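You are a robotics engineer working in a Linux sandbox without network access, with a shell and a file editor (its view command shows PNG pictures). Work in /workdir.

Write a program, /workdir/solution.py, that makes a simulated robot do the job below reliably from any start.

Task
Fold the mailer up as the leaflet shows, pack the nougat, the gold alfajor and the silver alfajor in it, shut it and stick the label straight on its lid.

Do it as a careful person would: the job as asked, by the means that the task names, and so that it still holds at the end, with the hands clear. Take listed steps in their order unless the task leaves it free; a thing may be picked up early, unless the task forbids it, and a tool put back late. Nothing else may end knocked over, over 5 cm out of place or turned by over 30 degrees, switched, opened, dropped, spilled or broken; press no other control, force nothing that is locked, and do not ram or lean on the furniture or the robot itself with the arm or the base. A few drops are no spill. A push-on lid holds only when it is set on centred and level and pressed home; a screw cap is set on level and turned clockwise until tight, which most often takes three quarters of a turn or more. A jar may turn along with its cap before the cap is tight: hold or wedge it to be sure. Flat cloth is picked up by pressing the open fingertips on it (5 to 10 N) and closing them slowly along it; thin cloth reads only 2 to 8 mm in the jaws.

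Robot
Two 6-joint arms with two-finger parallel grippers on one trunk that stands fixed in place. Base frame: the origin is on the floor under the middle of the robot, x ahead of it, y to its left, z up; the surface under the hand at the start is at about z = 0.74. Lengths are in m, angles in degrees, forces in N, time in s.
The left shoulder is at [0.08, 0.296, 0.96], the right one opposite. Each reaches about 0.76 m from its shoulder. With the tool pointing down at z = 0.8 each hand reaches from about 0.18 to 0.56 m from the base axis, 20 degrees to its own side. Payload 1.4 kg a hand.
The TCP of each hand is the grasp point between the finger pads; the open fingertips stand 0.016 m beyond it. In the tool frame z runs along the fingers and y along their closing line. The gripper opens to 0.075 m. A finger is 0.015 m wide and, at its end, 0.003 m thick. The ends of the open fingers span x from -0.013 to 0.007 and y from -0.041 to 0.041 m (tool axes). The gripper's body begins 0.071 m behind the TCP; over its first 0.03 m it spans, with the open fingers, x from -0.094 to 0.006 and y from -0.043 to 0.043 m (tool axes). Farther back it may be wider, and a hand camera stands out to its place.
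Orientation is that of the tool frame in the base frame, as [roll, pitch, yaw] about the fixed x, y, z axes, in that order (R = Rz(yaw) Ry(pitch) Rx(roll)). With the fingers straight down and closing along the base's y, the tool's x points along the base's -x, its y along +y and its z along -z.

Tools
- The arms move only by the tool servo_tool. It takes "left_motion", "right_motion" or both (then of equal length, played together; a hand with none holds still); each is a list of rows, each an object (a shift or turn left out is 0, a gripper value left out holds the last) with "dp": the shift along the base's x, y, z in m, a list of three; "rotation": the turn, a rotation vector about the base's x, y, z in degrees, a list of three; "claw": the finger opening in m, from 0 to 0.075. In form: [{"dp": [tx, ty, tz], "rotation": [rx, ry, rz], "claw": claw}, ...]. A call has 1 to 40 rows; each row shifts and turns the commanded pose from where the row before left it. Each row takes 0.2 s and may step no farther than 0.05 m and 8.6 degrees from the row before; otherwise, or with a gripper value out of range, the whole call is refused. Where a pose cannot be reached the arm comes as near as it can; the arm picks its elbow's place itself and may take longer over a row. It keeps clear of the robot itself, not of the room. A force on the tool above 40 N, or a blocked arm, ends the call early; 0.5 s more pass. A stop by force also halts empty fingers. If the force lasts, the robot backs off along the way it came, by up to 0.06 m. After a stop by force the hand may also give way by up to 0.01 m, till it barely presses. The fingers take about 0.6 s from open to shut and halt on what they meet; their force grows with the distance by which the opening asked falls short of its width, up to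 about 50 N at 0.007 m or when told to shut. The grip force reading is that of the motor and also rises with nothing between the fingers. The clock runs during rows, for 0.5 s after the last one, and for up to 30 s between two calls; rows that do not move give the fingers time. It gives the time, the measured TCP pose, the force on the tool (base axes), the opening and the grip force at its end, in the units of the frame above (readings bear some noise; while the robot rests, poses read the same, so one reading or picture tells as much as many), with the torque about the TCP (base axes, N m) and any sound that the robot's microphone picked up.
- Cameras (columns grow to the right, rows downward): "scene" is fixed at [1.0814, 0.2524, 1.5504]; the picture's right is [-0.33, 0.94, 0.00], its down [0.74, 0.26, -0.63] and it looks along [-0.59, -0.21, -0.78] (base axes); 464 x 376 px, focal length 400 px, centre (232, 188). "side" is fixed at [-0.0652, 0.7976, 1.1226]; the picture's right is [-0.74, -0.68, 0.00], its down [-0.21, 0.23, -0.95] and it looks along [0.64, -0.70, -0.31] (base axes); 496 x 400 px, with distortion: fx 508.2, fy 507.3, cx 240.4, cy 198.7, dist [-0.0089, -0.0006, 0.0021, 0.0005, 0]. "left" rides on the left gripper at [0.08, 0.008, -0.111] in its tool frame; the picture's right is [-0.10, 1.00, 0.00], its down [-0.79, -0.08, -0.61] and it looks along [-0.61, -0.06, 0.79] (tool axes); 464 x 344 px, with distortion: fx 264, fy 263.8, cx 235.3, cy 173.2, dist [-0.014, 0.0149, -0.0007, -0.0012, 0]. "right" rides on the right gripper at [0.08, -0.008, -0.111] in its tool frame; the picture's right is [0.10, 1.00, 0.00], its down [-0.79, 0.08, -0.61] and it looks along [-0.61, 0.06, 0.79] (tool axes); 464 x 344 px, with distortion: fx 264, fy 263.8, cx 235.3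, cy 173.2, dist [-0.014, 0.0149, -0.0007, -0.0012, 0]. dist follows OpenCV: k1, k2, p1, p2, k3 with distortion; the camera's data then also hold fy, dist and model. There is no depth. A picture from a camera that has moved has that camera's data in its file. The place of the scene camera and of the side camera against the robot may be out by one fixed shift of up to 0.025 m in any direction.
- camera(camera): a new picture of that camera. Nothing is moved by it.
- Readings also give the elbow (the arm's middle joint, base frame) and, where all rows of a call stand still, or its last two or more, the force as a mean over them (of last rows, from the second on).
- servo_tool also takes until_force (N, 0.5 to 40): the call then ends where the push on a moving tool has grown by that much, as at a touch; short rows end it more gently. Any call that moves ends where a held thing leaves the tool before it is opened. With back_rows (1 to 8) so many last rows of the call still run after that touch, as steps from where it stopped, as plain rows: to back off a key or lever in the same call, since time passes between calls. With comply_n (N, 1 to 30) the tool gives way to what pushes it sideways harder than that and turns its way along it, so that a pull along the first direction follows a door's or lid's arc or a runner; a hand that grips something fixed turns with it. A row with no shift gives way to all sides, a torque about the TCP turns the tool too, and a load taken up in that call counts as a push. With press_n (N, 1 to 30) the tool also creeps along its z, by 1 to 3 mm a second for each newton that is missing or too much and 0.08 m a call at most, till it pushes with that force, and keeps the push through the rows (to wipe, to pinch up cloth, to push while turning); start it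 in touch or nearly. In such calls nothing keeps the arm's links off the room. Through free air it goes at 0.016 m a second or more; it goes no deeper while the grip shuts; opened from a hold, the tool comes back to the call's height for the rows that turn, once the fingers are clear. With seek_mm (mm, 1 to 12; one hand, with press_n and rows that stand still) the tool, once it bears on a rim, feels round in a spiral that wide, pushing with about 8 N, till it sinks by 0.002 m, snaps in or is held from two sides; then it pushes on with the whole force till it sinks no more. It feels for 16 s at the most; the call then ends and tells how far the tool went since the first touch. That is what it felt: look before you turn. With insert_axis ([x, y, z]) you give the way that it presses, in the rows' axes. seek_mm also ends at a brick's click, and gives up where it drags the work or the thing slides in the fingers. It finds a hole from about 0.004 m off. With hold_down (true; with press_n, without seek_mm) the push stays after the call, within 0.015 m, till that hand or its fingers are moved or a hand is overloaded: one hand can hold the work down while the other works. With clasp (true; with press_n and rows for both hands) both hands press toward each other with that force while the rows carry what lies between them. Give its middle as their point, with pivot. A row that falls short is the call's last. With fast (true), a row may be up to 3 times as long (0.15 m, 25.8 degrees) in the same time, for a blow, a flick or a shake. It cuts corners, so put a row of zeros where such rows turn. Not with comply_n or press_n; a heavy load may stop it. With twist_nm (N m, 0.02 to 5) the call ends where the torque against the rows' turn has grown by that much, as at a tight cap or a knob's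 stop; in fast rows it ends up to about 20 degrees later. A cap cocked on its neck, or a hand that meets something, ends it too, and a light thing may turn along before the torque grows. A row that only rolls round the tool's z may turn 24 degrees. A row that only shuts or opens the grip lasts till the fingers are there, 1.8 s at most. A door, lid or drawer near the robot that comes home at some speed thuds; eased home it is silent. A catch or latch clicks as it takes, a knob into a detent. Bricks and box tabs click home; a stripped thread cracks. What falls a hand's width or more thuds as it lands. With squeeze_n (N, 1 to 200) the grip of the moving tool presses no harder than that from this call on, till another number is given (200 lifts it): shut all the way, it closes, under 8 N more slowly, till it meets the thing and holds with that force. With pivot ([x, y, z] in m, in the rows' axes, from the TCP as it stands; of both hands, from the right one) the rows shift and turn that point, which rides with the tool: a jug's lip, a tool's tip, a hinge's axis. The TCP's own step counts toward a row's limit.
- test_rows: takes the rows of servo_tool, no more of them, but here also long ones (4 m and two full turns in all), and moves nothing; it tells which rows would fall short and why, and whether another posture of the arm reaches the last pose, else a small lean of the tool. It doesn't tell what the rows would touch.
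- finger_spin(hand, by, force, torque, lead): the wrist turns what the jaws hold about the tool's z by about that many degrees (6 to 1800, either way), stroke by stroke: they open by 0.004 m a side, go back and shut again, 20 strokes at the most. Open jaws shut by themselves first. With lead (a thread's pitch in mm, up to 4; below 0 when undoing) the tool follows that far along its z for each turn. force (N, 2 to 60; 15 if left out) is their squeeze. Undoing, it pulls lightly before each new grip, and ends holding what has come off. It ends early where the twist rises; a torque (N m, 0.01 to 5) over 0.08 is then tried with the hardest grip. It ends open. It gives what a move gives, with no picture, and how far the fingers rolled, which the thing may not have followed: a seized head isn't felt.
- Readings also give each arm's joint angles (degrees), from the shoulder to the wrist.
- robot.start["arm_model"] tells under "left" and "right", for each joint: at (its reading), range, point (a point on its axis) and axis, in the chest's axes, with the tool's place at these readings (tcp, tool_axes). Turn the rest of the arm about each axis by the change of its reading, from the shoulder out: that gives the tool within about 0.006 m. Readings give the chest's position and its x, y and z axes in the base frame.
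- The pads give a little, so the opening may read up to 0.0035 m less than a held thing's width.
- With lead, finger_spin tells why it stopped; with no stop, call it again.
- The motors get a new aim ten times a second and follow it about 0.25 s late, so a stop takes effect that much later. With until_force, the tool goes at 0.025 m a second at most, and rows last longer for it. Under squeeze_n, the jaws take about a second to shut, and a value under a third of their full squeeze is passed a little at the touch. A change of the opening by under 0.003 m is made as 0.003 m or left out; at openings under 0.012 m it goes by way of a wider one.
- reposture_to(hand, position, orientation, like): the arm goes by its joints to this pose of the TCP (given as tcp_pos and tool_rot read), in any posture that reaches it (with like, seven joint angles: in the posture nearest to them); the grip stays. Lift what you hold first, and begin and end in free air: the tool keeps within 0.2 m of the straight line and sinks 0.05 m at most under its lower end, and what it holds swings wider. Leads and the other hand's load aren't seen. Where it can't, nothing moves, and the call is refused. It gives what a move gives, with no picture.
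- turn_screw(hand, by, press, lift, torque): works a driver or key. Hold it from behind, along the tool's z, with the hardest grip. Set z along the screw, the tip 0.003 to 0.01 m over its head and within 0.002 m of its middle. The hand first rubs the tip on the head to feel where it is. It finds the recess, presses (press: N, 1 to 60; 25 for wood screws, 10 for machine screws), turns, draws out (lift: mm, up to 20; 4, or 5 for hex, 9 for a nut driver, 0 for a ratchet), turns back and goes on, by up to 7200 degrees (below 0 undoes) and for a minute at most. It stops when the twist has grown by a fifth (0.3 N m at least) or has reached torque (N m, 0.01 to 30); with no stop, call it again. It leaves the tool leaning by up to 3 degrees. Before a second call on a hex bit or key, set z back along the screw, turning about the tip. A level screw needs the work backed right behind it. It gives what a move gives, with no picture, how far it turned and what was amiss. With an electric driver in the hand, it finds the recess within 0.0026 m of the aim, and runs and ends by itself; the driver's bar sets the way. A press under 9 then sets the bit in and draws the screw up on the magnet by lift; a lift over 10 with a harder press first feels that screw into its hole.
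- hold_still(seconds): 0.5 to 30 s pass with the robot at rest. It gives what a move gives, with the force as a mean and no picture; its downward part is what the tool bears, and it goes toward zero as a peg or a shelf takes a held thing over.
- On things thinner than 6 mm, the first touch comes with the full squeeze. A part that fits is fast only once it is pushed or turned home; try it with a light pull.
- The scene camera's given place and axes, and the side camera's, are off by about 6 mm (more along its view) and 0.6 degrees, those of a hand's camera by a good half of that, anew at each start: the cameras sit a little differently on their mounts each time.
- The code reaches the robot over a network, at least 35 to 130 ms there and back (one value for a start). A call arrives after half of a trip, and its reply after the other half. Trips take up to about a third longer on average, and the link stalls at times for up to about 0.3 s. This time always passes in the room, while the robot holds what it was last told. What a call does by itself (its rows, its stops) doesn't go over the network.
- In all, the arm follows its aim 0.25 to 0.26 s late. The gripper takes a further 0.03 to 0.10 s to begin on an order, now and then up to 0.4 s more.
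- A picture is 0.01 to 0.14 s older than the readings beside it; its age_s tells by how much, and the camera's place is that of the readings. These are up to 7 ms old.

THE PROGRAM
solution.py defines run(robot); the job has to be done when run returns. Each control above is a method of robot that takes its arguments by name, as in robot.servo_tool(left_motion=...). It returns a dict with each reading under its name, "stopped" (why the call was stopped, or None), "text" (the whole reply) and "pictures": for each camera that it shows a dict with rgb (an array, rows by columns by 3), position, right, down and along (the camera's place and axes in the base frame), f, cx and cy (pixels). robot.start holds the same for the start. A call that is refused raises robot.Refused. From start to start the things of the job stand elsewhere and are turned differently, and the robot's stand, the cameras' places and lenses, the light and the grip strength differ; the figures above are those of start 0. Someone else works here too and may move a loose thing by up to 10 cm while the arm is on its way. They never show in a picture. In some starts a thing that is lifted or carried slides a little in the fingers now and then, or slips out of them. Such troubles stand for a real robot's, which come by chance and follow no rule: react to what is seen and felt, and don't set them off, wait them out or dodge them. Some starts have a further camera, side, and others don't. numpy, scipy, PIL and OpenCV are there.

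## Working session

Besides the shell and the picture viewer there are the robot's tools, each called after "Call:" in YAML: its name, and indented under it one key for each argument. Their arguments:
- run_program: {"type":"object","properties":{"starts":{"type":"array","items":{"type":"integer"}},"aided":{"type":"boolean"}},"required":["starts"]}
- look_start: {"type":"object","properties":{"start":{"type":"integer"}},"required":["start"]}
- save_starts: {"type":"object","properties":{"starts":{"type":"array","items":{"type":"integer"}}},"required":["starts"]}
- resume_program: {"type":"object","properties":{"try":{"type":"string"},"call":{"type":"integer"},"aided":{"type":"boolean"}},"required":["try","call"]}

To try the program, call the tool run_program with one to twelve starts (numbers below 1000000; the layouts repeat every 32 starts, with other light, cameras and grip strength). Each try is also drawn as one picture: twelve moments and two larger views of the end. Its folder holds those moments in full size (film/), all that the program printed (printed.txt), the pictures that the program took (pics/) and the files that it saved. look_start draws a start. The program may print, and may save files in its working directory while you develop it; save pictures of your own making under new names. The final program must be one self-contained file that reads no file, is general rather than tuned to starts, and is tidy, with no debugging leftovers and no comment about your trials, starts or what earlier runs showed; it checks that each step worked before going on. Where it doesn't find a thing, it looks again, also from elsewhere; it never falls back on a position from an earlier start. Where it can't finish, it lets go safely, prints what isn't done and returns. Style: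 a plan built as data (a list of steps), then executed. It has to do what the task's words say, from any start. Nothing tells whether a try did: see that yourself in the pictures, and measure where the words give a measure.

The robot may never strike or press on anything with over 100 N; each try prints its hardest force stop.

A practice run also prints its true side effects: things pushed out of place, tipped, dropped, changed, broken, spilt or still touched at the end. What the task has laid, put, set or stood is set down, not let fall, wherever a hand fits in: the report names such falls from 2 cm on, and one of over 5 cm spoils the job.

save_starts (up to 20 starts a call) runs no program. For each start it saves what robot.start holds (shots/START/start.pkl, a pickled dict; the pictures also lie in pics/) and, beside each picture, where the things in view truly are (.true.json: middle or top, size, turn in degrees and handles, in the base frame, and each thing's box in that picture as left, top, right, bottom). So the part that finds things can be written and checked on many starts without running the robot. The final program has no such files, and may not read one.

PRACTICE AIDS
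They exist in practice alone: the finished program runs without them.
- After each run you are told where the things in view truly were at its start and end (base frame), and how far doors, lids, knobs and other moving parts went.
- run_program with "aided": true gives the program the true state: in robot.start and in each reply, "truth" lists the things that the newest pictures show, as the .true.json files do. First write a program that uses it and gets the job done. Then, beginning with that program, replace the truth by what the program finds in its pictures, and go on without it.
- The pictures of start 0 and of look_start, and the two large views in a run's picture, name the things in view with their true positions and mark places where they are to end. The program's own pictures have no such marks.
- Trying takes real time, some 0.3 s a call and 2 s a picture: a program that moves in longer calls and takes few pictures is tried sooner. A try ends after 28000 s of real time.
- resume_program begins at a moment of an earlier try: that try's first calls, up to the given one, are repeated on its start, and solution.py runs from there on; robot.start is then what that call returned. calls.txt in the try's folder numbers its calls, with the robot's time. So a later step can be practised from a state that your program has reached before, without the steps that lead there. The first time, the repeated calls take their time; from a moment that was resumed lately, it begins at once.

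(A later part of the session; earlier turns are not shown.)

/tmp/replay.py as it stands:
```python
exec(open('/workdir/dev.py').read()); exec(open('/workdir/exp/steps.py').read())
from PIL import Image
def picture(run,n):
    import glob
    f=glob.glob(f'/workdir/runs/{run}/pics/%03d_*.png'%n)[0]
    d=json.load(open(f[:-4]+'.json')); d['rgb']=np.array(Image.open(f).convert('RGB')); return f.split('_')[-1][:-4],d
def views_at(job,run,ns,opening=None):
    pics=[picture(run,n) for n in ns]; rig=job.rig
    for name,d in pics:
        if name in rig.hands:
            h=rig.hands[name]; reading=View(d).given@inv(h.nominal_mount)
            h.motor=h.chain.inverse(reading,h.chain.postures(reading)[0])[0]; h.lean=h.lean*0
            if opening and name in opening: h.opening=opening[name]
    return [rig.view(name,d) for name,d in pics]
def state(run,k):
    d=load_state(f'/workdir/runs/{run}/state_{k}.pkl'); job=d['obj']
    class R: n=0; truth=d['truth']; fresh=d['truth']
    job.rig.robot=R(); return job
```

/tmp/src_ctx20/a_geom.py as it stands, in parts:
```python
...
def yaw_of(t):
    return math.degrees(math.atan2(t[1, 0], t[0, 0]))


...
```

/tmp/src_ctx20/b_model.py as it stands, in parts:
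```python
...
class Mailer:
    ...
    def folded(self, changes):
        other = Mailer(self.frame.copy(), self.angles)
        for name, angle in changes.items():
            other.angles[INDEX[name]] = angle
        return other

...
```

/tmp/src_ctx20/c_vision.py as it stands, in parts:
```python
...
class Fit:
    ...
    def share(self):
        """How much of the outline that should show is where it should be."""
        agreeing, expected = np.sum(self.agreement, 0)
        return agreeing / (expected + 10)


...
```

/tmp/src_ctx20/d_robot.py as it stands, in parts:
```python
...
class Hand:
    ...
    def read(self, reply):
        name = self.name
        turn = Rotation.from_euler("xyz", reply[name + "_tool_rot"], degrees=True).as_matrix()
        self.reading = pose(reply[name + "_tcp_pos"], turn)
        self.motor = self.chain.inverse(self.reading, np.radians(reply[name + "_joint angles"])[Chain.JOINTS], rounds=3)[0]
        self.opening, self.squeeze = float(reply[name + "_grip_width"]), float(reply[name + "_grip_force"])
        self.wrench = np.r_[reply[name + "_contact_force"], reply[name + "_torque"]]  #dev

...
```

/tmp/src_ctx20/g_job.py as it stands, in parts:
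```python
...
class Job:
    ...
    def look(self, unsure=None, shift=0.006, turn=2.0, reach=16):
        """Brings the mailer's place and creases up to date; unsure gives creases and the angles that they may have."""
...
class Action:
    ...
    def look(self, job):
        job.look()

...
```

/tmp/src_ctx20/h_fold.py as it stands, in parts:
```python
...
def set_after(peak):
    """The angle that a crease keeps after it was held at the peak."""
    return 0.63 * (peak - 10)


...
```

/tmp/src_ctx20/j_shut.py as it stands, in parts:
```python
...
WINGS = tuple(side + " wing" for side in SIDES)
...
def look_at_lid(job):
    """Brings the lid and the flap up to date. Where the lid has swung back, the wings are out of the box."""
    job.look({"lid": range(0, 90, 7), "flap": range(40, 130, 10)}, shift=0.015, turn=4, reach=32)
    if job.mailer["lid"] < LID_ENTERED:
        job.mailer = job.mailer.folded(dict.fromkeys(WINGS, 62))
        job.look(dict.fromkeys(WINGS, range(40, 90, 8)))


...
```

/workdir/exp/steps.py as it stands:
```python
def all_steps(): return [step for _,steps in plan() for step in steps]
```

```bash
cd /workdir; sed -n 36,66p src/h_fold.py; sed -n 168,445p src/h_fold.py
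```

```text
    return next(moment.stops[hand] for moment in reversed(script) if moment.phase == phase and hand in moment.stops)


class Press:
    """Holds a flat panel down with the shut fingertips."""

    def __init__(self, panel, us, vs):
        self.panel, self.us, self.vs = panel, us, vs

    def ranges(self, hand):
        return {"hold u": self.us, "hold v": self.vs, "hold heading": (-140, 140), "hold pitch": (-10, 10, 50), "hold roll": (-35, 0, 35)}

    def script(self, job, p, hand):
        """Where the hand starts, and the moments up to the hold."""
        mailer = job.mailer
        axes = facing(yaw_of(mailer.frame) + p["hold heading"], p["hold pitch"], p["hold roll"])
        point = on_panel(mailer, self.panel, p["hold u"], p["hold v"], CARD / 2)
        down = Stop(tool_at(point, axes, foremost(axes, -EZ)), 0.0, -10 * EZ)
        return down.but(EZ * 0.04, force=NO_FORCE), [Moment("hold", mailer, {hand: down})]

    def take(self, job, script, hand):
        down = stop_of(script, "hold", hand)
        job.rig.move({hand: down.but(EZ * 0.006, force=NO_FORCE)}, 0.08)
        job.rig.move({hand: [down.but(force=NO_FORCE), down]}, 0.03)

    def leave(self, job, script, hand):
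        down = stop_of(script, "hold", hand).but(force=NO_FORCE)
        job.rig.move({hand: [down, down.but(EZ * 0.01), down.but(EZ * 0.04)]}, 0.08)


def bumping(job, outline, places, room):
class Pry(Action):
    """Raises a panel off the table with one hand: a fingertip presses at the crease,
    the other finger's pad grips the panel's edge, and the hand rolls over. Part of the bend stays."""

    SQUEEZE, PRESS, tries = 7.0, 12.0, 8
    # How much farther the gripping finger is tilted down to the table, from slip to slip.
    TILTS = (1.2, 2.0, 0.3, -0.7, 2.8, -1.6)

    def __init__(self, panel, along, rolls, enough):
        self.panel, self.along, self.rolls, self.enough = panel, along, rolls, enough
        self.slips = self.strokes = 0

    def done(self, job):
        return job.mailer[self.panel] > self.enough - 3 * max(self.strokes - 2, 0)

    def ways(self, job):
        return [(hand, flip, roll) for roll in self.rolls for hand in hands_for(job, None, self.panel) for flip in flips(job, hand, self.panel)]

    def ranges(self, job, *way):
        return {"side": (-1, 1), "along": self.along, "pitch": (-12, 2, 14), "end pitch": (-25, 2, 40)}

    def script(self, job, p, hand, flip, roll):
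        mailer, out, i = job.mailer, outward(self.panel), INDEX[self.panel]
        frame, begin = mailer.frame[:3, :3], max(mailer[self.panel], 0)
        reach = length_of(self.panel) * math.cos(math.radians(begin))
        opening = min(0.075, reach + 0.013)
        spare = float(np.clip(opening - reach, 0.0045, 0.007))
        tilt = math.degrees(CARD / opening) + self.TILTS[self.slips % len(self.TILTS)] if begin < 5 else 0.0
        along = p["along"] * (np.sign(p["side"]) if self.panel == "front" else 1)
        pivot = apply(mailer.frame, CREASE_POINT[i] + scaled(along, np.abs(np.cross(out, EZ))) + out * (reach + spare - opening) + EZ * CARD / 2)

        def stop(angle, claw):
            pitch = p["pitch"] + (p["end pitch"] - p["pitch"]) * max(0.0, angle - 12) / (roll - 12)
            axes = frame @ rot(CREASE_AXIS[i], angle - tilt) @ facing(crease_heading(self.panel, flip), pitch)
            tip = np.stack(np.broadcast_arrays(np.clip(pitch * 0.002, -0.007, 0.007), -flip * claw / 2, TIP), -1)
            return Stop(tool_at(pivot, axes, tip), claw, -self.PRESS * EZ, ("all", "table"), tip)

        down, left = stop(0, opening), mailer.folded({self.panel: set_after(begin + roll)})
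        off = stop(roll, opening).but(force=NO_FORCE)
        wide = stop(0, min(0.075, opening + 0.014 * (begin > 12))).but(force=NO_FORCE)
        return [Moment("start", mailer, {hand: wide.but(EZ * 0.045, touch=(self.panel,))}), Moment("near", mailer, {hand: wide.but(EZ * 0.007)}),
                Moment("press", mailer, {hand: down.but(force=NO_FORCE)}), Moment("press", mailer, {hand: down}),
                *(Moment("roll", mailer.folded({self.panel: begin + angle}), {hand: stop(angle, opening - spare - 0.002)}) for angle in np.linspace(0, roll, 6)[1:]),
                Moment("leave", left, {hand: off}), Moment("leave", left, {hand: off.but(EZ * 0.012)}),
                *(Moment("leave", left, {hand: stop(angle, opening).but(EZ * up, force=NO_FORCE)}) for angle, up in ((roll / 2, 0.05), (0, 0.075)))]

    def run(self, job, script, hand, flip, roll):
        rig = job.rig
        opening = stop_of(script, "press", hand).claw
        empty = min(opening, length_of(self.panel) * math.cos(math.radians(job.mailer[self.panel])) + 0.011) - 0.021
        job.play(script, "near", 0.08)
        rig.settle([hand], 0.001, 2)
        job.play(script, "press", 0.03)
        rig.grip(hand, empty, squeeze_n=self.SQUEEZE)
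        trace("  opening", hand.opening, opening)  #dev
        self.slips += 1
        steep = job.mailer[self.panel] > 18
        if steep or hand.opening > empty + 0.003:
            job.play(script, "roll", 0.08, jaws=False)
            if steep or hand.opening > empty + 0.003:
                rig.wait(4.0)
                job.mailer, self.slips, self.strokes = script[-1].mailer, self.slips - 1, self.strokes + 1
            trace("  opening", hand.opening)  #dev
            rig.grip(hand, opening, squeeze_n=200)
            job.play(script, "leave", 0.1)
        else:
            rig.move({hand: [hand.held().but(force=NO_FORCE), script[0].stops[hand]]}, 0.08, squeeze_n=200)
        job.look({self.panel: range(0, 66, 8)}, shift=0.01)


def pinching(shape, panel, u, v, aim, flip):
    """The tool's pose with the fingers on either face of a panel. Their tips are at (u, v) of the blank, and they point along aim in it."""
    axes = rot(EZ, aim) @ np.array([flip * EY, flip * EZ, EX]).T
    return shape.poses()[INDEX[panel]] @ tool_at(np.stack(np.broadcast_arrays(u, v, 0.0), -1), axes, EZ * TIP)


def shapes_between(one, other, step=22.0):
    count = max(1, math.ceil(np.abs(other.angles - one.angles).sum() / step))
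    return [Mailer(one.frame, one.angles + (other.angles - one.angles) * k / count) for k in range(1, count + 1)]


class Carry(Action):
    """Pinches a raised panel and carries it round until the creases have the angles of the peak, then eases it back.
    The other hand holds the mailer, or else this one presses it down."""

    MARGIN, tries = 0.009, 3

    def __init__(self, panel, hand, spot, aims, lags, peak, enough, holds=None, keep=False):
        self.panel, self.hand, self.spot, self.aims, self.lags, self.keep = panel, hand, spot, aims, lags, keep
        self.peak, self.holds, self.enough, self.crease, self.caught = peak, holds, enough, next(iter(peak)), False

    def done(self, job):
        return self.caught and job.mailer[self.crease] > self.enough

    def ways(self, job):
        return [(hand, flip, lag) for lag in self.lags for hand in hands_for(job, self.hand, self.panel) for flip in (1, -1)]

    def ranges(self, job, hand, flip, lag):
        return {"u": self.spot[0], "v": self.spot[1], "aim": self.aims, **(self.holds.ranges(job.other(hand)) if self.holds else {})}

    def rest(self, mailer):
        return mailer.folded({name: max(set_after(angle), mailer[name]) for name, angle in self.peak.items()})

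    def script(self, job, p, hand, flip, lag):
        mailer, rest, i = job.mailer, self.rest(job.mailer), INDEX[self.panel]
        taken, peak = mailer.folded({self.panel: mailer[self.panel] + lag}), mailer.folded(self.peak)
        radius = (np.stack(np.broadcast_arrays(p["u"], p["v"], 0.0), -1) - CREASE_POINT[i]) @ outward(self.panel)
        force = NO_FORCE if self.holds else -6 * EZ
        hinge = INDEX[self.crease]
        anchor, axis = apply(mailer.poses()[hinge], CREASE_POINT[hinge]), mailer.poses()[hinge, :3, :3] @ CREASE_AXIS[hinge]

        def grip(shape):
            tool = pinching(shape, self.panel, p["u"], p["v"], p["aim"], flip)
            foot = anchor + scaled((tool[..., :3, 3] - anchor) @ axis, axis)
            return Stop(tool, 0.0, force, (self.panel,), turned(np.swapaxes(tool[..., :3, :3], -1, -2), foot - tool[..., :3, 3]))

        near, far = radius * math.sin(math.radians(lag)), length_of(self.panel) * math.sin(math.radians(lag))
        around = grip(taken).but(scaled((near + far) / -2, taken.poses()[i, :3, 2]), claw=far - near + 2 * self.MARGIN + CARD, force=NO_FORCE)
        loose = grip(rest).but(claw=2 * self.MARGIN, force=NO_FORCE)

        def clear(stop, shape):
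            """Off the panel: beyond its edge, or else back along the fingers."""
            return stop.but(scaled(length_of(self.panel) - radius + 0.02, shape.poses()[i, :3, :3] @ outward(self.panel))) if self.lags[0] else stop.back(0.045)

        start, hold = {hand: clear(around, taken)}, []
        if self.holds:
            start[job.other(hand)], hold = self.holds.script(job, p, job.other(hand))
        there = [Moment("start", mailer, start), *hold, Moment("around", mailer, {hand: around}),
                 Moment("shut", taken, {hand: grip(taken).but(force=NO_FORCE)}), Moment("fold", taken, {hand: grip(taken)}),
                 *(Moment("fold", shape, {hand: grip(shape)}) for shape in shapes_between(taken, peak))]
        if self.keep:
            return there + [Moment("keep", peak, {hand: grip(peak).but(force=-10 * EZ)})]
        return there + [*(Moment("ease", shape, {hand: grip(shape)}) for shape in shapes_between(peak, rest, 35)),
                        Moment("ease", rest, {hand: loose.but(claw=0.0)}), Moment("leave", rest, {hand: loose}), Moment("leave", rest, {hand: clear(loose, rest)})]

    def run(self, job, script, hand, flip, lag):
        rig = job.rig
        if self.holds:
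            self.holds.take(job, script, job.other(hand))
        job.play(script, "around", 0.06)
        job.play(script, "shut", 0.02)
        rig.grip(hand, 0.0)
        trace("  opening", hand.opening)  #dev
        self.caught = 0.001 < hand.opening < 0.005
        if not self.caught:
            rig.move({hand: [stop_of(script, "around", hand), script[0].stops[hand]]}, 0.08)
        elif self.keep:
            job.play(script, "fold", 0.08)
            job.play(script, "keep", 0.05)
            job.kept.append(hand)
        else:
            job.play(script, "fold", 0.08)
            rig.wait(DWELL)
            show_move(job, "dwell", [hand])  #dev
            job.play(script, "ease", 0.1)
            rig.grip(hand, 2 * self.MARGIN)
            job.play(script, "leave", 0.08)
        if self.caught:
            job.mailer = script[-1].mailer
        if self.holds:
            self.holds.leave(job, script, job.other(hand))
        job.look({name: () if self.caught else range(0, 100, 10) for name in self.peak}, shift=0.015, turn=4, reach=32)


class Roll(Action):
    """Rolls a side strip over the ears. The hand that keeps hold tips the mailer so that a fingertip gets under the strip.
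    With the jaws open, one tip then backs the outer wall and the other takes the inner wall round. The jaws bring the tabs
    over their slots, and the gripper's body presses on the wall till they click home."""

    tries = 3

    def __init__(self, side):
        self.side, self.s, self.clicked = side, SIDES[side], False
        self.parts = tuple(f"{side} {part}" for part in ("outer", "top", "inner", "front ear", "back ear"))

    def done(self, job):
        return self.clicked

    def ways(self, job):
        return [(job.rig.hands[self.side], tilt) for tilt in ((22, 30, 14) if job.mailer[self.parts[0]] < 30 else (0,))]

    def ranges(self, job, hand, tilt):
        return {"low u": (-0.012, 0.01, 0.025), "u": (0.025, 0.03, 0.032), "low pitch": (0, 25, 50), "pitch": (42, 45, 47),
                "low roll": (35, 48, 60), "roll": (30, 45, 50)}

    def script(self, job, p, hand, tilt):
        mailer, s, keeper = job.mailer, self.s, job.other(hand)
        outer, top, inner, *ears = self.parts
        opposite = keeper.name + " outer"

        def section_of(shape, panel, v, w):
            """A point of the strip: how far inside the outer wall's crease, and how high."""
            _, v, z = apply(inv(mailer.frame), shape.point(panel, 0, s * v, w))
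            return vec(HALF_WIDTH - s * v, z)

        def stop(backing, folding, force=(0, 0), low=""):
            """From the places of both fingertips, in the same terms."""
            (a, z), (across, up) = np.moveaxis((backing + folding) / 2, -1, 0), np.moveaxis(folding - backing, -1, 0)
            axes = rot(EX, -s * np.degrees(np.arctan2(up, across))) @ facing(0, p[low + "pitch"])
            point = np.stack(np.broadcast_arrays(p[low + "u"], s * (HALF_WIDTH - a), z), -1)
            return Stop(mailer.frame @ tool_at(point, axes, vec(0.004, 0, TIP)), np.hypot(across, up),
                        mailer.frame[:3, :3] @ vec(0, -s * force[0], force[1]), self.parts)

        def shape(wall, fold=0):
            return mailer.folded({outer: wall, top: max(mailer[top], min(fold, 90)), inner: max(mailer[inner], fold - 90),
                                  **{ear: max(mailer[ear], wall) for ear in ears}})

        def slant(degrees):
            return np.stack([np.cos(np.radians(degrees)), np.sin(np.radians(degrees))], -1)

        def tipped(phase, wall, angle, v, w):
            """The mailer tipped about its opposite crease, with the shut fingers beside a point of the strip."""
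            motion = turn_about(apply(mailer.frame, CREASE_POINT[INDEX[opposite]]), mailer.frame[:3, 0], s * angle)
            state = shape(wall).folded({opposite: max(mailer[opposite], angle)}).moved(motion)
            tip = section_of(state, inner, v, w)
            return Moment(phase, state, {hand: stop(tip - 0.002 * slant(p["low roll"]), tip, low="low "), keeper: keeper.held().carried(motion)})

        def over(phase, fold, v, share, clear, force):
            """The folding tip on the inner wall, and the backing tip that far from the outer wall."""
            state, way = shape(90, fold), slant(p["roll"] * share)
            tip = section_of(state, inner, v, -0.0015)
            return Moment(phase, state, {hand: stop(tip - way * (tip[0] + clear) / way[..., :1], tip, force * slant(-fold))})

        begin = max(mailer[outer], 0)
        beside = tipped("tip", begin, tilt, 0.255, -0.015)
        upright, locked = shape(88), shape(90, 180).folded({"front": 90})
        tip = section_of(upright, inner, 0.205, -0.0015)
        shut = stop(vec(-0.0015, 0.034), vec(0.0083, 0.034)).but(claw=0.0)
        return [Moment("start", mailer, {hand: beside.stops[hand].but(touch=())}), beside, tipped("under", begin, tilt, 0.205, -0.022),
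                tipped("under", begin, tilt, 0.198, -0.006), tipped("lift", max(begin, 25), tilt / 2, 0.2, -0.005),
                tipped("lift", max(begin, 55), 0, 0.203, -0.004), Moment("push", upright, {hand: stop(tip - 0.05 * slant(p["roll"]), tip, (2, 0))}),
                over("roll", 45, 0.205, 0.85, 0.016, 3.5), over("roll", 90, 0.21, 0.5, 0.012, 3.5), over("roll", 115, 0.213, 0.3, 0.008, 3.0),
                over("roll", 140, 0.208, 0.1, 0.004, 2.0), over("close", 158, 0.199, 0, 0.002, 1.0), over("close", 178, 0.187, 0, 0.0015, 0),
                Moment("shut", locked, {hand: shut.but(EZ * 0.022)}), Moment("down", locked, {hand: shut}),
                Moment("leave", locked, {hand: shut.but(claw=0.026)}), Moment("leave", locked, {hand: shut.but(EZ * 0.055, claw=0.026)})]

    def run(self, job, script, hand, tilt):
        rig, clicks = job.rig, job.rig.clicks
        for phases, again in (("tip under lift", "lift"), ("push roll", "roll")):
            if not job.play(script, phases, 0.06):
                job.play(script, again, 0.06)
        save(job, "r" + self.side[0])  #dev
        presses = 0
        for squeeze in (10, 10, 8, 10, 12) * 9:
            job.play(script, "close shut", 0.02, squeeze_n=squeeze)
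            rig.grip(hand, 0.0, squeeze_n=4)
            if rig.clicks > clicks and hand.squeeze >= 15:
                rig.grip(hand, 0.016)
                rig.grip(hand, 0.0, squeeze_n=4)
                presses += 1
            show_move(job, "sq %.4f %.0f" % (hand.opening, hand.squeeze), [hand])  #dev
            if 0.007 < hand.opening < 0.0108 and hand.squeeze < 15:
                self.press_home(job, hand, stop_of(script, "down", hand).but(-EZ * 0.012, spot=(0.006, 0, -0.071)), clicks)
                presses += 1
            rig.insist({hand: Stop(hand.goal)}, 0.04, jaws=False)
            if hand.opening < 0.007 or presses > 4 or presses and rig.clicks > clicks:
                break
            rig.insist({hand: stop_of(script, "roll", hand)}, 0.04)
        self.clicked = rig.clicks > clicks
        rig.grip(hand, 0.026, squeeze_n=200)
        job.play(script, "leave", 0.08)
        job.mailer = script[-1].mailer if self.clicked else job.mailer.folded(dict.fromkeys(self.parts[:3], 45))
        job.look({} if self.clicked else dict.fromkeys(self.parts[:3], range(0, 95, 15)), shift=0.01, turn=3, reach=24)

    def press_home(self, job, hand, down, clicks):
        """The ears give way only slowly, so the push is kept up till the click and for a while after it."""
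        rig = job.rig
        for force in (24, 22, 19):
            if rig.move({hand: down.but(force=-force * EZ)}, 0.04, jaws=False):
                break
        for seconds in range(3, 33, 3):
            rig.wait(3.0)
            show_move(job, "press %.0f %s" % (hand.squeeze, hand.wrench[:3]), [hand])  #dev
            if rig.clicks > clicks:
                rig.wait(min(8.0 + 2 * seconds, 30.0))
                show_move(job, "home", [hand])  #dev
                return
```

```bash
cd /workdir; cat src/i_pack.py; sed -n 120,195p src/k_label.py
```

```text
# ---------------------------------------------------------------- packing

GENTLE = 3.5
HEEL = vec(0.007, 0, TIP)


def grasp(hand, thing, centre, turn, pitch):
    """The stop with the open jaws round a thing, if that lay at this centre."""
    heading = bearing(hand, centre) + turn
    axes = facing(heading if thing.round else heading + wrap(yaw_of(thing.frame) - heading, 180), pitch)
    tool = tool_at(centre, axes, vec(-0.002, 0, TIP - 0.004))
    tool[..., 2, 3] = tool_at(EZ * (TABLE + 0.003), axes, HEEL)[..., 2, 3]
    return Stop(tool, min(0.075, 2 * thing.halves[1] + 0.024), touch=("table",))


class Drag(Action):
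    """Draws a thing that the jaws cannot get at to a better place, with a fingertip on its top or hooked behind it.
    After a miss it tries the other way and a little deeper."""

    tries, PRESS, FAR, FARTHEST = 6, 3.5, 0.66, 0.753
    WAYS = np.array([rot(EZ, turn) @ EX * length for turn in range(0, 360, 15) for length in (0.04, 0.08, 0.12, 0.17)])

    def __init__(self, name, side):
        self.name, self.side, self.ignores, self.misses = name, side, (name,), 0

    def done(self, job):
        handy = self.name not in job.things or job.plan(Pick(self.name, self.side))[0] < min(0.7 + 0.2 * self.misses, 1.25)
        self.misses *= not handy
        return handy

    def ways(self, job):
        """The shifts that leave the thing best within reach and clear of all else."""
        hand, thing, solids = job.rig.hands[self.side], job.things[self.name], job.solids(self.ignores)
        path = thing.frame[:3, 3] + np.multiply.outer(np.linspace(0, 1, 6), self.WAYS)
        clear = distances(path, {**solids, **solids_of(job.mailer)}).min(-1) - thing.halves[0]
        reach = np.linalg.norm((path[-1] - hand.chain.points[0])[:, :2], axis=1)
        tight = judge([Moment("later", job.mailer, {hand: grasp(hand, thing, path[-1], np.arange(-100, 101, 20)[:, None], 31)})], solids, ())[1].min(0)
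        cost = ((reach - 0.43) / 0.15) ** 2 + 6 * np.minimum(tight, 3) + 5 * np.linalg.norm(self.WAYS, axis=1) + (np.maximum(0.06 - job.inside(path[-1]), 0) / 0.01) ** 2
        cost += (np.maximum(0.06 - clear[-1], 0) / 0.03) ** 2 + 100 * (clear < np.minimum(clear[0], 0.015) - 0.001).any(0)
        hooked = (np.linalg.norm((thing.frame[:3, 3] - hand.chain.points[0])[:2]) > self.FAR) != self.misses % 2
        behind = np.array([np.linalg.norm((self.rim(thing, -way, 0.011) - hand.chain.points[0])[:2]) for way in self.WAYS])
        best, sideways = np.argsort(cost)[:3], np.argsort(cost + 50 * (behind > self.FARTHEST))[:2]
        return [(hand, self.WAYS[k], hook) for hook in (hooked, not hooked) for k in dict.fromkeys([*best, *sideways] if hook else best)]

    def ranges(self, job, hand, way, hook):
        """A fingertip that leans far over has no hold on a level top."""
        return {"turn": (-100, 100), "lean": (10, 35, 64 if hook else 43), "ahead": (0, 0, 1)}

    def rim(self, thing, way, beyond):
        """The point at the height of a thing's top that lies so far beyond its rim, this way from its middle."""
        radius = thing.halves[0] if thing.round else 1 / np.max(np.abs(unit(way) @ thing.frame[:3, :2]) / thing.halves[:2])
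        return apply(thing.frame, EZ * thing.halves[2]) + scaled(radius + beyond, unit(way))

    def look(self, job):
        job.find(self.name)

    def script(self, job, p, hand, way, hook):
        thing = job.things[self.name]
        middle = apply(thing.frame, EZ * thing.halves[2])
        if hook:
            top = self.rim(thing, -way, 0.011 - 0.005 * p["ahead"]) - EZ * 0.007
        else:
            top = middle + scaled(p["ahead"], self.rim(thing, way, -0.011) - middle) - EZ * 0.0025 * min(self.misses, 3)
        axes = rot(rot(EZ, bearing(hand, middle)) @ EY, -p["lean"]) @ facing(bearing(hand, middle) + p["turn"])
        down = Stop(tool_at(top, axes, foremost(axes, -EZ)), 0.0, -self.PRESS * EZ, ("table",))
        pulling = down.but(force=self.PRESS * (0.5 * unit(way) - EZ))
        there = pulling.but(way)
        stops = [("start", down.but(EZ * 0.055, force=NO_FORCE)), ("near", down.but(EZ * 0.015, force=NO_FORCE)), ("press", down.but(force=NO_FORCE)),
                 ("press", down), ("drag", pulling), ("drag", pulling.but(way / 2)), ("drag", there),
                 ("leave", there.but(force=NO_FORCE)), ("leave", there.but(EZ * 0.06, force=NO_FORCE))]
        return [Moment(phase, job.mailer, {hand: stop}) for phase, stop in stops]

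    def run(self, job, script, hand, way, hook):
        before = job.things[self.name].frame
        job.play(script, "near", 0.08)
        job.rig.settle([hand], 0.0015, 2)
        job.play(script, "press", 0.02)
        job.play(script, "drag", 0.04)
        job.play(script, "leave", 0.08)
        job.things[self.name].frame = pose(way / 2) @ before
        job.find(self.name)
        self.misses += gap(before, job.things[self.name].frame)[:3] @ unit(way) < 0.35 * np.linalg.norm(way)


class Pick(Action):
    """Takes a thing off the table with a gentle grip. A touch of the table tells how much higher the hand is than it reads,
    and so how much farther along the line of sight the thing lies."""

    tries = 3

    def __init__(self, name, side):
        self.name, self.side, self.ignores = name, side, (name,)

    def done(self, job):
        return self.name not in job.things

    def ways(self, job):
        return [(job.rig.hands[self.side],)]

    def ranges(self, job, hand):
        return {"turn": (-110, 110), "pitch": (24, 34, 38)}

    def look(self, job):
        job.find(self.name)

    def script(self, job, p, hand):
        thing = job.things[self.name]
        around = grasp(hand, thing, thing.frame[:3, 3], p["turn"], p["pitch"])
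        held = around.but(claw=2 * thing.halves[1])
        stops = [("start", around.but(EZ * 0.06)), ("near", around.but(EZ * 0.022)), ("around", around), ("lift", held.but(EZ * 0.01)), ("lift", held.but(EZ * 0.1))]
        return [Moment(phase, job.mailer, {hand: stop}) for phase, stop in stops]

    def run(self, job, script, hand):
        thing, rig, around = job.things[self.name], job.rig, stop_of(script, "around", hand)
        sight = thing.frame[:3, 3] - (hand.tool() @ hand.mount)[:3, 3]
        job.play(script, "near", 0.08)
        rig.settle([hand], 0.0015, 2)
        rig.move({hand: [around, around.but(-EZ * 0.004, force=-3 * EZ)]}, 0.04)
        farther = sight / sight[2] * np.clip(apply(hand.tool(), HEEL)[2] - TABLE, -0.012, 0.008)
        show_move(job, "felt %s" % (1000 * farther).round(), [hand])  #dev
        rig.move({hand: [around.but(EZ * farther[2]), around.but(farther)]}, 0.03)
        rig.settle([hand], 0.002, 2)
        show_move(job, "around", [hand])  #dev
        rig.grip(hand, 0.0, squeeze_n=GENTLE)
        grip = inv(hand.tool()) @ pose(farther) @ thing.frame
        grip[1, 3] = 0
        trace("  opening", hand.opening, hand.squeeze)  #dev
        if thing.fits(hand.opening) and not job.play(script, "lift", 0.08, jaws=False):
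            rig.wait(2.0)
        if thing.fits(hand.opening):
            hand.carries, hand.grip = job.things.pop(self.name), grip
        else:
            rig.grip(hand, 0.075, squeeze_n=200)
            rig.move({hand: script[0].stops[hand]}, 0.08)


class Put(Action):
    """Sets the thing that a hand carries down in the box."""

    def __init__(self, name, side, place):
        self.name, self.side, self.place = name, side, pose((*place, 0))

    def done(self, job):
        return self.name in job.packed

    def ways(self, job):
        return [(job.rig.hands[self.side],)]

    def ranges(self, job, hand):
        taken = math.degrees(math.acos(-hand.grip[2, 2]))
        return {"heading": (-20, 0, 20) if hand.carries.round else (-4, 0, 4), "pitch": (taken - 8, taken, taken + 8), "roll": (-10, 0, 10)}

    def script(self, job, p, hand):
        thing, frame = hand.carries, job.mailer.frame
        axes, place = facing(yaw_of(frame) + p["heading"], p["pitch"], p["roll"]), job.rest(thing, self.place)[:3, 3]
        slanted = np.abs((axes @ hand.grip[:3, :3])[..., 2, :]) @ thing.halves - thing.halves[2]
        tool = tool_at(apply(frame, place) + scaled(slanted + 0.002, EZ), axes, hand.grip[:3, 3])
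        down = Stop(tool, 2 * thing.halves[1], touch=("base", *job.packed))
        loose, out = down.but(claw=down.claw + 0.008), apply(frame, (-0.01, 0.5 * place[1], 0.115)) - apply(frame, place)
        stops = [("start", down.but(out)), ("down", down.but(EZ * 0.05)), ("down", down.but(EZ * 0.012)), ("set", down), ("open", loose),
                 ("leave", loose.but(EZ * 0.025)), ("leave", loose.but(out))]
        return [Moment(phase, job.mailer, {hand: stop}) for phase, stop in stops]

    def run(self, job, script, hand):
        done = job.play(script, "down", 0.06, jaws=False)
        job.check_grip(hand, done)
        job.rig.settle([hand], 0.0015, 2)
        job.play(script, "set", 0.03, jaws=False)
        job.packed[self.name], hand.carries = Thing(self.name, job.rest(hand.carries, inv(job.mailer.frame) @ hand.tool() @ hand.grip)), None
        job.rig.grip(hand, stop_of(script, "open", hand).claw, squeeze_n=200)
        job.play(script, "leave", 0.06)
    """Lays the label on the lid. The other hand holds its far end down while the fingers let go of the near one."""

    name = "label"  #dev

    def done(self, job):
        return label_holder(job) is None

    def ways(self, job):
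        return [(label_holder(job), turn) for turn in (0, 180)]

    def ranges(self, job, *way):
        return LAYING_RANGES

    def look(self, job):
        job.look()
        hand = label_holder(job)
        score, found = spot(job.views(), LABEL_OVER_BOX, hand.tool() @ hand.grip, (0.02, 0.02))
        show_find(job, "label", score, found)  #dev
        if score > job.SURE:
            hand.grip = inv(hand.tool()) @ found

    def script(self, job, p, hand, turn):
        return laying(job, p, hand, hand.grip, turn)

    def run(self, job, script, hand, turn):
        rig = job.rig
        job.play(script, "near", 0.06)
        rig.settle([hand], 0.001, 3)
        job.play(script, "lay", 0.02)
        job.play(script, "press", 0.03)
        rig.wait(1.0)
        job.play(script, "loose", 0.02)
        job.play(script, "out", 0.03)
        hand.carries = None
        job.play(script, "leave", 0.06)


class Smooth(Action):
    """Presses the label on all over with a fingertip, after a look at how it lies."""

    DABS = [(0, 0), (-0.017, 0), (0.017, 0), (0.034, 0.019), (0, 0.019), (-0.034, 0.019), (-0.034, -0.019), (0, -0.019), (0.034, -0.019)]
    place, pressed = None, False
    name = "label"  #dev

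    def done(self, job):
        return self.pressed

    def ways(self, job):
        return [(job.rig.left,), (job.rig.right,)]

    def ranges(self, job, hand):
        return UPRIGHT_RANGES

    def look(self, job):
        job.look()
        score, found = spot(job.views(), LABEL_OVER_BOX, label_place(job.mailer, 0), (0.025, 0.04))
        show_find(job, "label", score, found)  #dev
        self.place = found if score > job.SURE else None

    def script(self, job, p, hand):
        place, axes = label_place(job.mailer, 0) if self.place is None else self.place, upright(job, p)
        stops = [("start", Stop(looking_at(label_place(job.mailer, 0)[:3, 3], axes, 0.11, 0.3), 0.0))]
        for u, v in self.DABS:
            down = dab(apply(place, (u, v, 0)), axes)
            light = down.but(force=NO_FORCE)
            stops += [("dab", stop) for stop in (light.but(EZ * 0.015), light, down, down, down, light, light.but(EZ * 0.015))]
        return [Moment(phase, job.mailer, {hand: stop}) for phase, stop in stops + [("dab", light.but(EZ * 0.06))]]

    def run(self, job, script, hand):
        if self.place is None:
            return
        job.play(script, "dab", 0.045)
        askew = wrap(yaw_of(self.place) - yaw_of(job.mailer.frame), 180)
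        self.pressed = True
        if abs(askew) > 6:
            print(f"The label lies {abs(askew):.0f} degrees askew.")
```

```bash
cd /workdir; grep -n -B6 -A4 "stopped in" runs/082_start1020/log.txt | cut -c1-260
```

```text
289-  key lift ['left'] [(12.28, 2), (0.0, 0), (0.0, 0)] []
290-PLAN Drag nougat ['left', array([-0.17,  0.  ,  0.  ]), np.True_] cost 0.17 worst 0.01 1 turn=-99.1 lean=57.3 ahead=0 call 391
291-   [392 test_rows] every row is in reach
292-   [394 test_rows] every row is in reach
293-  seek nougat 0.50 [0.762 0.278] -37 err [ 7. -2.] -1
294-  near    l off[ 9 1 24] F[-1.1 -0.1 -1.4] Rlidw1 noug[0.769, 0.27, 0.748] M[0.444, 0.019, 0.741] -5
295:   [402 servo_tool] stopped in row 2 (left hand): the force on the tool passed its limit at 40 N (the readings are from after the stop); the commanded pose is now the measured one
296:cut short stopped in row 2 (left hand): the force on the tool passed its limit at 40 N (the readings are from after the stop); the commanded pose is now the measured one []
297-  press   l off[3 0 8] F[-4.3 0.1 1.8] Rlidw1 noug[0.774, 0.269, 0.748] M[0.444, 0.019, 0.741] -5
298-  drag    l off[ 2 -2 8] F[ 3.9 0.9 -7.1]  noug[0.64, 0.266, 0.748] M[0.444, 0.019, 0.741] -5
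299-  leave   l off[-1 -2 -1] F[ 0.8 0.3 -0.5]  noug[0.64, 0.266, 0.748] M[0.444, 0.019, 0.741] -5
300-  seek nougat 0.58 [0.629 0.269] -36 err [ 3. -6.] 0
--
327-STEP 34 Pick
328-PLAN Pick gold alfajor ['right'] cost 0.00 worst 0.00 1 turn=18.1 pitch=34 call 434
329-   [435 test_rows] every row is in reach
330-   [437 test_rows] every row is in reach
331-  seek gold alfajor 0.46 [ 0.323 -0.093] 0 err [-3. -5.] 0
332-  near    r off[0 1 1] F[ 0.2 -0. -0.7] Rlidw1 gold[0.335, -0.093, 0.749] M[0.444, 0.019, 0.741] -5
333:   [444 servo_tool] stopped in row 5 (right hand): the force on the tool passed its limit at 40 N (the readings are from after the stop); the commanded pose is now the measured one
334:cut short stopped in row 5 (right hand): the force on the tool passed its limit at 40 N (the readings are from after the stop); the commanded pose is now the measured one []
335-  felt [ 0.  1. -1.] r off[0 0 0] F[-3. -2.8 8.1] Rlidw1 gold[0.335, -0.093, 0.749] M[0.444, 0.019, 0.741] -5
336-  around  r off[1 1 0] F[-0.6 -0.4 0.9] Rlidw1 gold[0.335, -0.093, 0.749] M[0.444, 0.019, 0.741] -5
337-  opening 0.0541 5.9
338-  lift    r off[ 0 -2 -3] F[-0.3 -0.5 1.6] Rlidw1 gold[0.331, -0.099, 0.847] M[0.444, 0.019, 0.741] -5
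--
441-   [558 test_rows] every row is in reach
442-   [560 test_rows] every row is in reach
443-  look [(151, 221), (168, 196), (82, 138)] err -1.1 2.5 -0.0 lid 5/? flap 47/? Llidw 57/59 Rt 87/87 Rlidw 59/60
444-  near    l off[ 0 0 -1] F[-0.1 0.3 0.3] r off[3 1 1] F[-0.7 -0.7 0.6] Llidw59 lid6 Rlidw60 Rt87 flap46 M[0.433, 0.007, 0.741] -7
445-  fold    l off[-4 -4 1] F[ 0.5 -0.6 0.6] r off[-1 3 2] F[ 0.2 1. -0. ] Llidw109 lid6 Rlidw116 Rt87 flap46 M[0.435, 0.007, 0.741] -6
446-  look [(27, 61), (68, 94), (54, 80)] err -1.9 -0.0 -0.3 lid 5/6 flap 47/46 Llidw 108/109 Rt 87/87 Rlidw 106/116
447:   [570 servo_tool] stopped in row 3 (right hand): the held thing left the tool; the commanded pose is now the measured one
448:cut short stopped in row 3 (right hand): the held thing left the tool; the commanded pose is now the measured one []
449-  lower   l off[0 0 0] F[-2.  3.5 3. ] r off[0 0 0] F[-3. -4.2 4.7] Llidw109 lid9 Rlidw118 Rt87 flap45 M[0.434, 0.007, 0.741] -6
450-  dwell   l off[0 0 0] F[-2.  3.3 2.9] r off[0 0 0] F[-3. -4.2 4.7] Llidw108 lid9 Rlidw118 Rt87 flap45 M[0.434, 0.007, 0.741] -6
451-  leave   l off[-2 -1 -1] F[-0.5 0.7 0.4] r off[1 0 2] F[ 2.3 1.7 -1.2] Llidw66 Rlidw71 Rt87 M[0.405, 0.012, 0.741] -18
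452-  look [(224, 234), (142, 165), (170, 247)] err -1.1 -0.2 -0.6 lid 11/? flap 48/? Llidw 87/66 Rt 87/87 Rlidw 88/71
--
537-STEP 53 Smooth
538-PLAN Smooth label ['left'] cost 0.01 worst 0.00 1 heading=-110 pitch=11.3 roll=6.12 call 688
539-   [689 test_rows] every row is in reach
540-   [691 test_rows] every row is in reach
541-  look [(73, 206), (163, 192), (238, 295)] err -1.0 -6.8 0.1 lid 88/92 Lo 96/? Llidw 87/89 Rt 84/87 Ri 92/92 Rlidw 86/89
542-  seek label 0.82 [ 0.423 -0.029] -4 err [-1. -7.] -1
543:   [702 servo_tool] stopped in row 19 (left hand): the force on the tool passed its limit at 40 N (the readings are from after the stop); the commanded pose is now the measured one
544:cut short stopped in row 19 (left hand): the force on the tool passed its limit at 40 N (the readings are from after the stop); the commanded pose is now the measured one []
545-  dab     l off[0 0 0] F[-0.1 0.5 3.2] lid92 Ri93 Rlidw89 Rt87 flap88 labe[0.434, -0.029, 0.814] M[0.43, -0.012, 0.741] -5
546-== saved 54 call 704 sim 1329 real 1617 {'camera': [253, 144, 253, 0], 'servo_tool': [362, 1030, 0, 1102], 'test_rows': [54, 64, 0, 0], 'hold_still': [27, 273, 0, 221], 'reposture_to': [8, 6, 0, 6]}
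547-   [708 test_rows] every row is in reach
548-   [710 test_rows] every row is in reach
```

```bash
cd /workdir; ls runs/082_start1020/*.pkl | tr '\n' ' '; cat > /tmp/r1020.py <<'E'
exec(open('/tmp/replay.py').read())
job=state('082_start1020',48)
run='081_start1020'
def show(t): print(t, job.mailer.frame[:2,3].round(3), round(yaw_of(job.mailer.frame),1), {n:round(job.mailer[n]) for n in ('lid','flap')+WINGS})
def use(ns,op):
    job.views=lambda: views_at(job,run,ns,op)
import builtins
globals()['report']=lambda job,fit: print('   ',fit.agreement, round(fit.share(),2))
globals()['trace']=print
use([655,656,657],{'left':0.05,'right':0.05}); job.look(); show('start')
job.mailer=job.mailer.folded(dict.fromkeys(WINGS,106))
use([660,661,662],{'left':0.045,'right':0.045}); job.look(shift=0.015, turn=4, reach=32); show('fold')
job.mailer = job.mailer.folded({"lid": set_after(54), **dict.fromkeys(WINGS, 88)})
use([668,669,670],{'left':0.04,'right':0.04}); look_at_lid(job); show('leave')
use([678,679,680],{'left':0.04,'right':0.04}); job.look(shift=0.02, turn=5, reach=32); show('parked')
use([683,684,685],{'left':0.03,'right':0.04}); job.look(); show('keep start')
use([690,691,692],{'left':0.0,'right':0.04}); job.look(shift=0.015, turn=4, reach=32); show('shifted')
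E
python3 /tmp/r1020.py 2>&1 | tail -30
```

```text
runs/082_start1020/state_1.pkl runs/082_start1020/state_10.pkl runs/082_start1020/state_11.pkl runs/082_start1020/state_12.pkl runs/082_start1020/state_13.pkl runs/082_start1020/state_14.pkl runs/082_start1020/state_15.pkl runs/082_start1020/state_16.pkl runs/082_start1020/state_17.pkl runs/082_start1020/state_18.pkl runs/082_start1020/state_19.pkl runs/082_start1020/state_2.pkl runs/082_start1020/state_20.pkl runs/082_start1020/state_21.pkl runs/082_start1020/state_22.pkl runs/082_start1020/state_23.pkl runs/082_start1020/state_24.pkl runs/082_start1020/state_25.pkl runs/082_start1020/state_26.pkl runs/082_start1020/state_27.pkl runs/082_start1020/state_28.pkl runs/082_start1020/state_29.pkl runs/082_start1020/state_3.pkl runs/082_start1020/state_30.pkl runs/082_start1020/state_31.pkl runs/082_start1020/state_32.pkl runs/082_start1020/state_33.pkl runs/082_start1020/state_34.pkl runs/082_start1020/state_35.pkl runs/082_start1020/state_36.pkl runs/082_start1020/state_37.pkl runs/082_start1020/state_38.pkl runs/082_start1020/state_39.pkl runs/082_start1020/state_4.pkl runs/082_start1020/state_40.pkl runs/082_start1020/state_41.pkl runs/082_start1020/state_42.pkl runs/082_start1020/state_43.pkl runs/082_start1020/state_44.pkl runs/082_start1020/state_45.pkl runs/082_start1020/state_46.pkl runs/082_start1020/state_47.pkl runs/082_start1020/state_48.pkl runs/082_start1020/state_48x.pkl runs/082_start1020/state_49.pkl runs/082_start1020/state_5.pkl runs/082_start1020/state_50.pkl runs/082_start1020/state_51.pkl runs/082_start1020/state_52.pkl runs/082_start1020/state_53.pkl runs/082_start1020/state_54.pkl runs/082_start1020/state_6.pkl runs/082_start1020/state_7.pkl runs/082_start1020/state_8.pkl runs/082_start1020/state_9.pkl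 runs/082_start1020/state_rl.pkl runs/082_start1020/state_rr.pkl runs/082_start1020/state_u48.pkl     [(149, 221), (138, 173), (92, 136)] 0.7
start [0.422 0.015] -6.4 {'lid': 5, 'flap': 47, 'left wing': 57, 'right wing': 60}
    [(38, 61), (65, 102), (58, 81)] 0.63
fold [0.423 0.015] -5.9 {'lid': 5, 'flap': 48, 'left wing': 108, 'right wing': 109}
    [(222, 244), (140, 162), (127, 246)] 0.74
    [(224, 245), (153, 171), (102, 221)] 0.74
leave [0.398 0.018] -16.8 {'lid': 9, 'flap': 50, 'left wing': 58, 'right wing': 61}
    [(347, 383), (191, 222), (214, 243)] 0.88
parked [0.398 0.016] -16.5 {'lid': 9, 'flap': 50, 'left wing': 58, 'right wing': 61}
    [(303, 340), (52, 75), (248, 293)] 0.84
keep start [ 0.397 -0.013] -17.0 {'lid': 7, 'flap': 49, 'left wing': 59, 'right wing': 61}
    [(241, 278), (64, 90), (265, 332)] 0.8
shifted [ 0.401 -0.045] -15.3 {'lid': 7, 'flap': 51, 'left wing': 58, 'right wing': 61}
```

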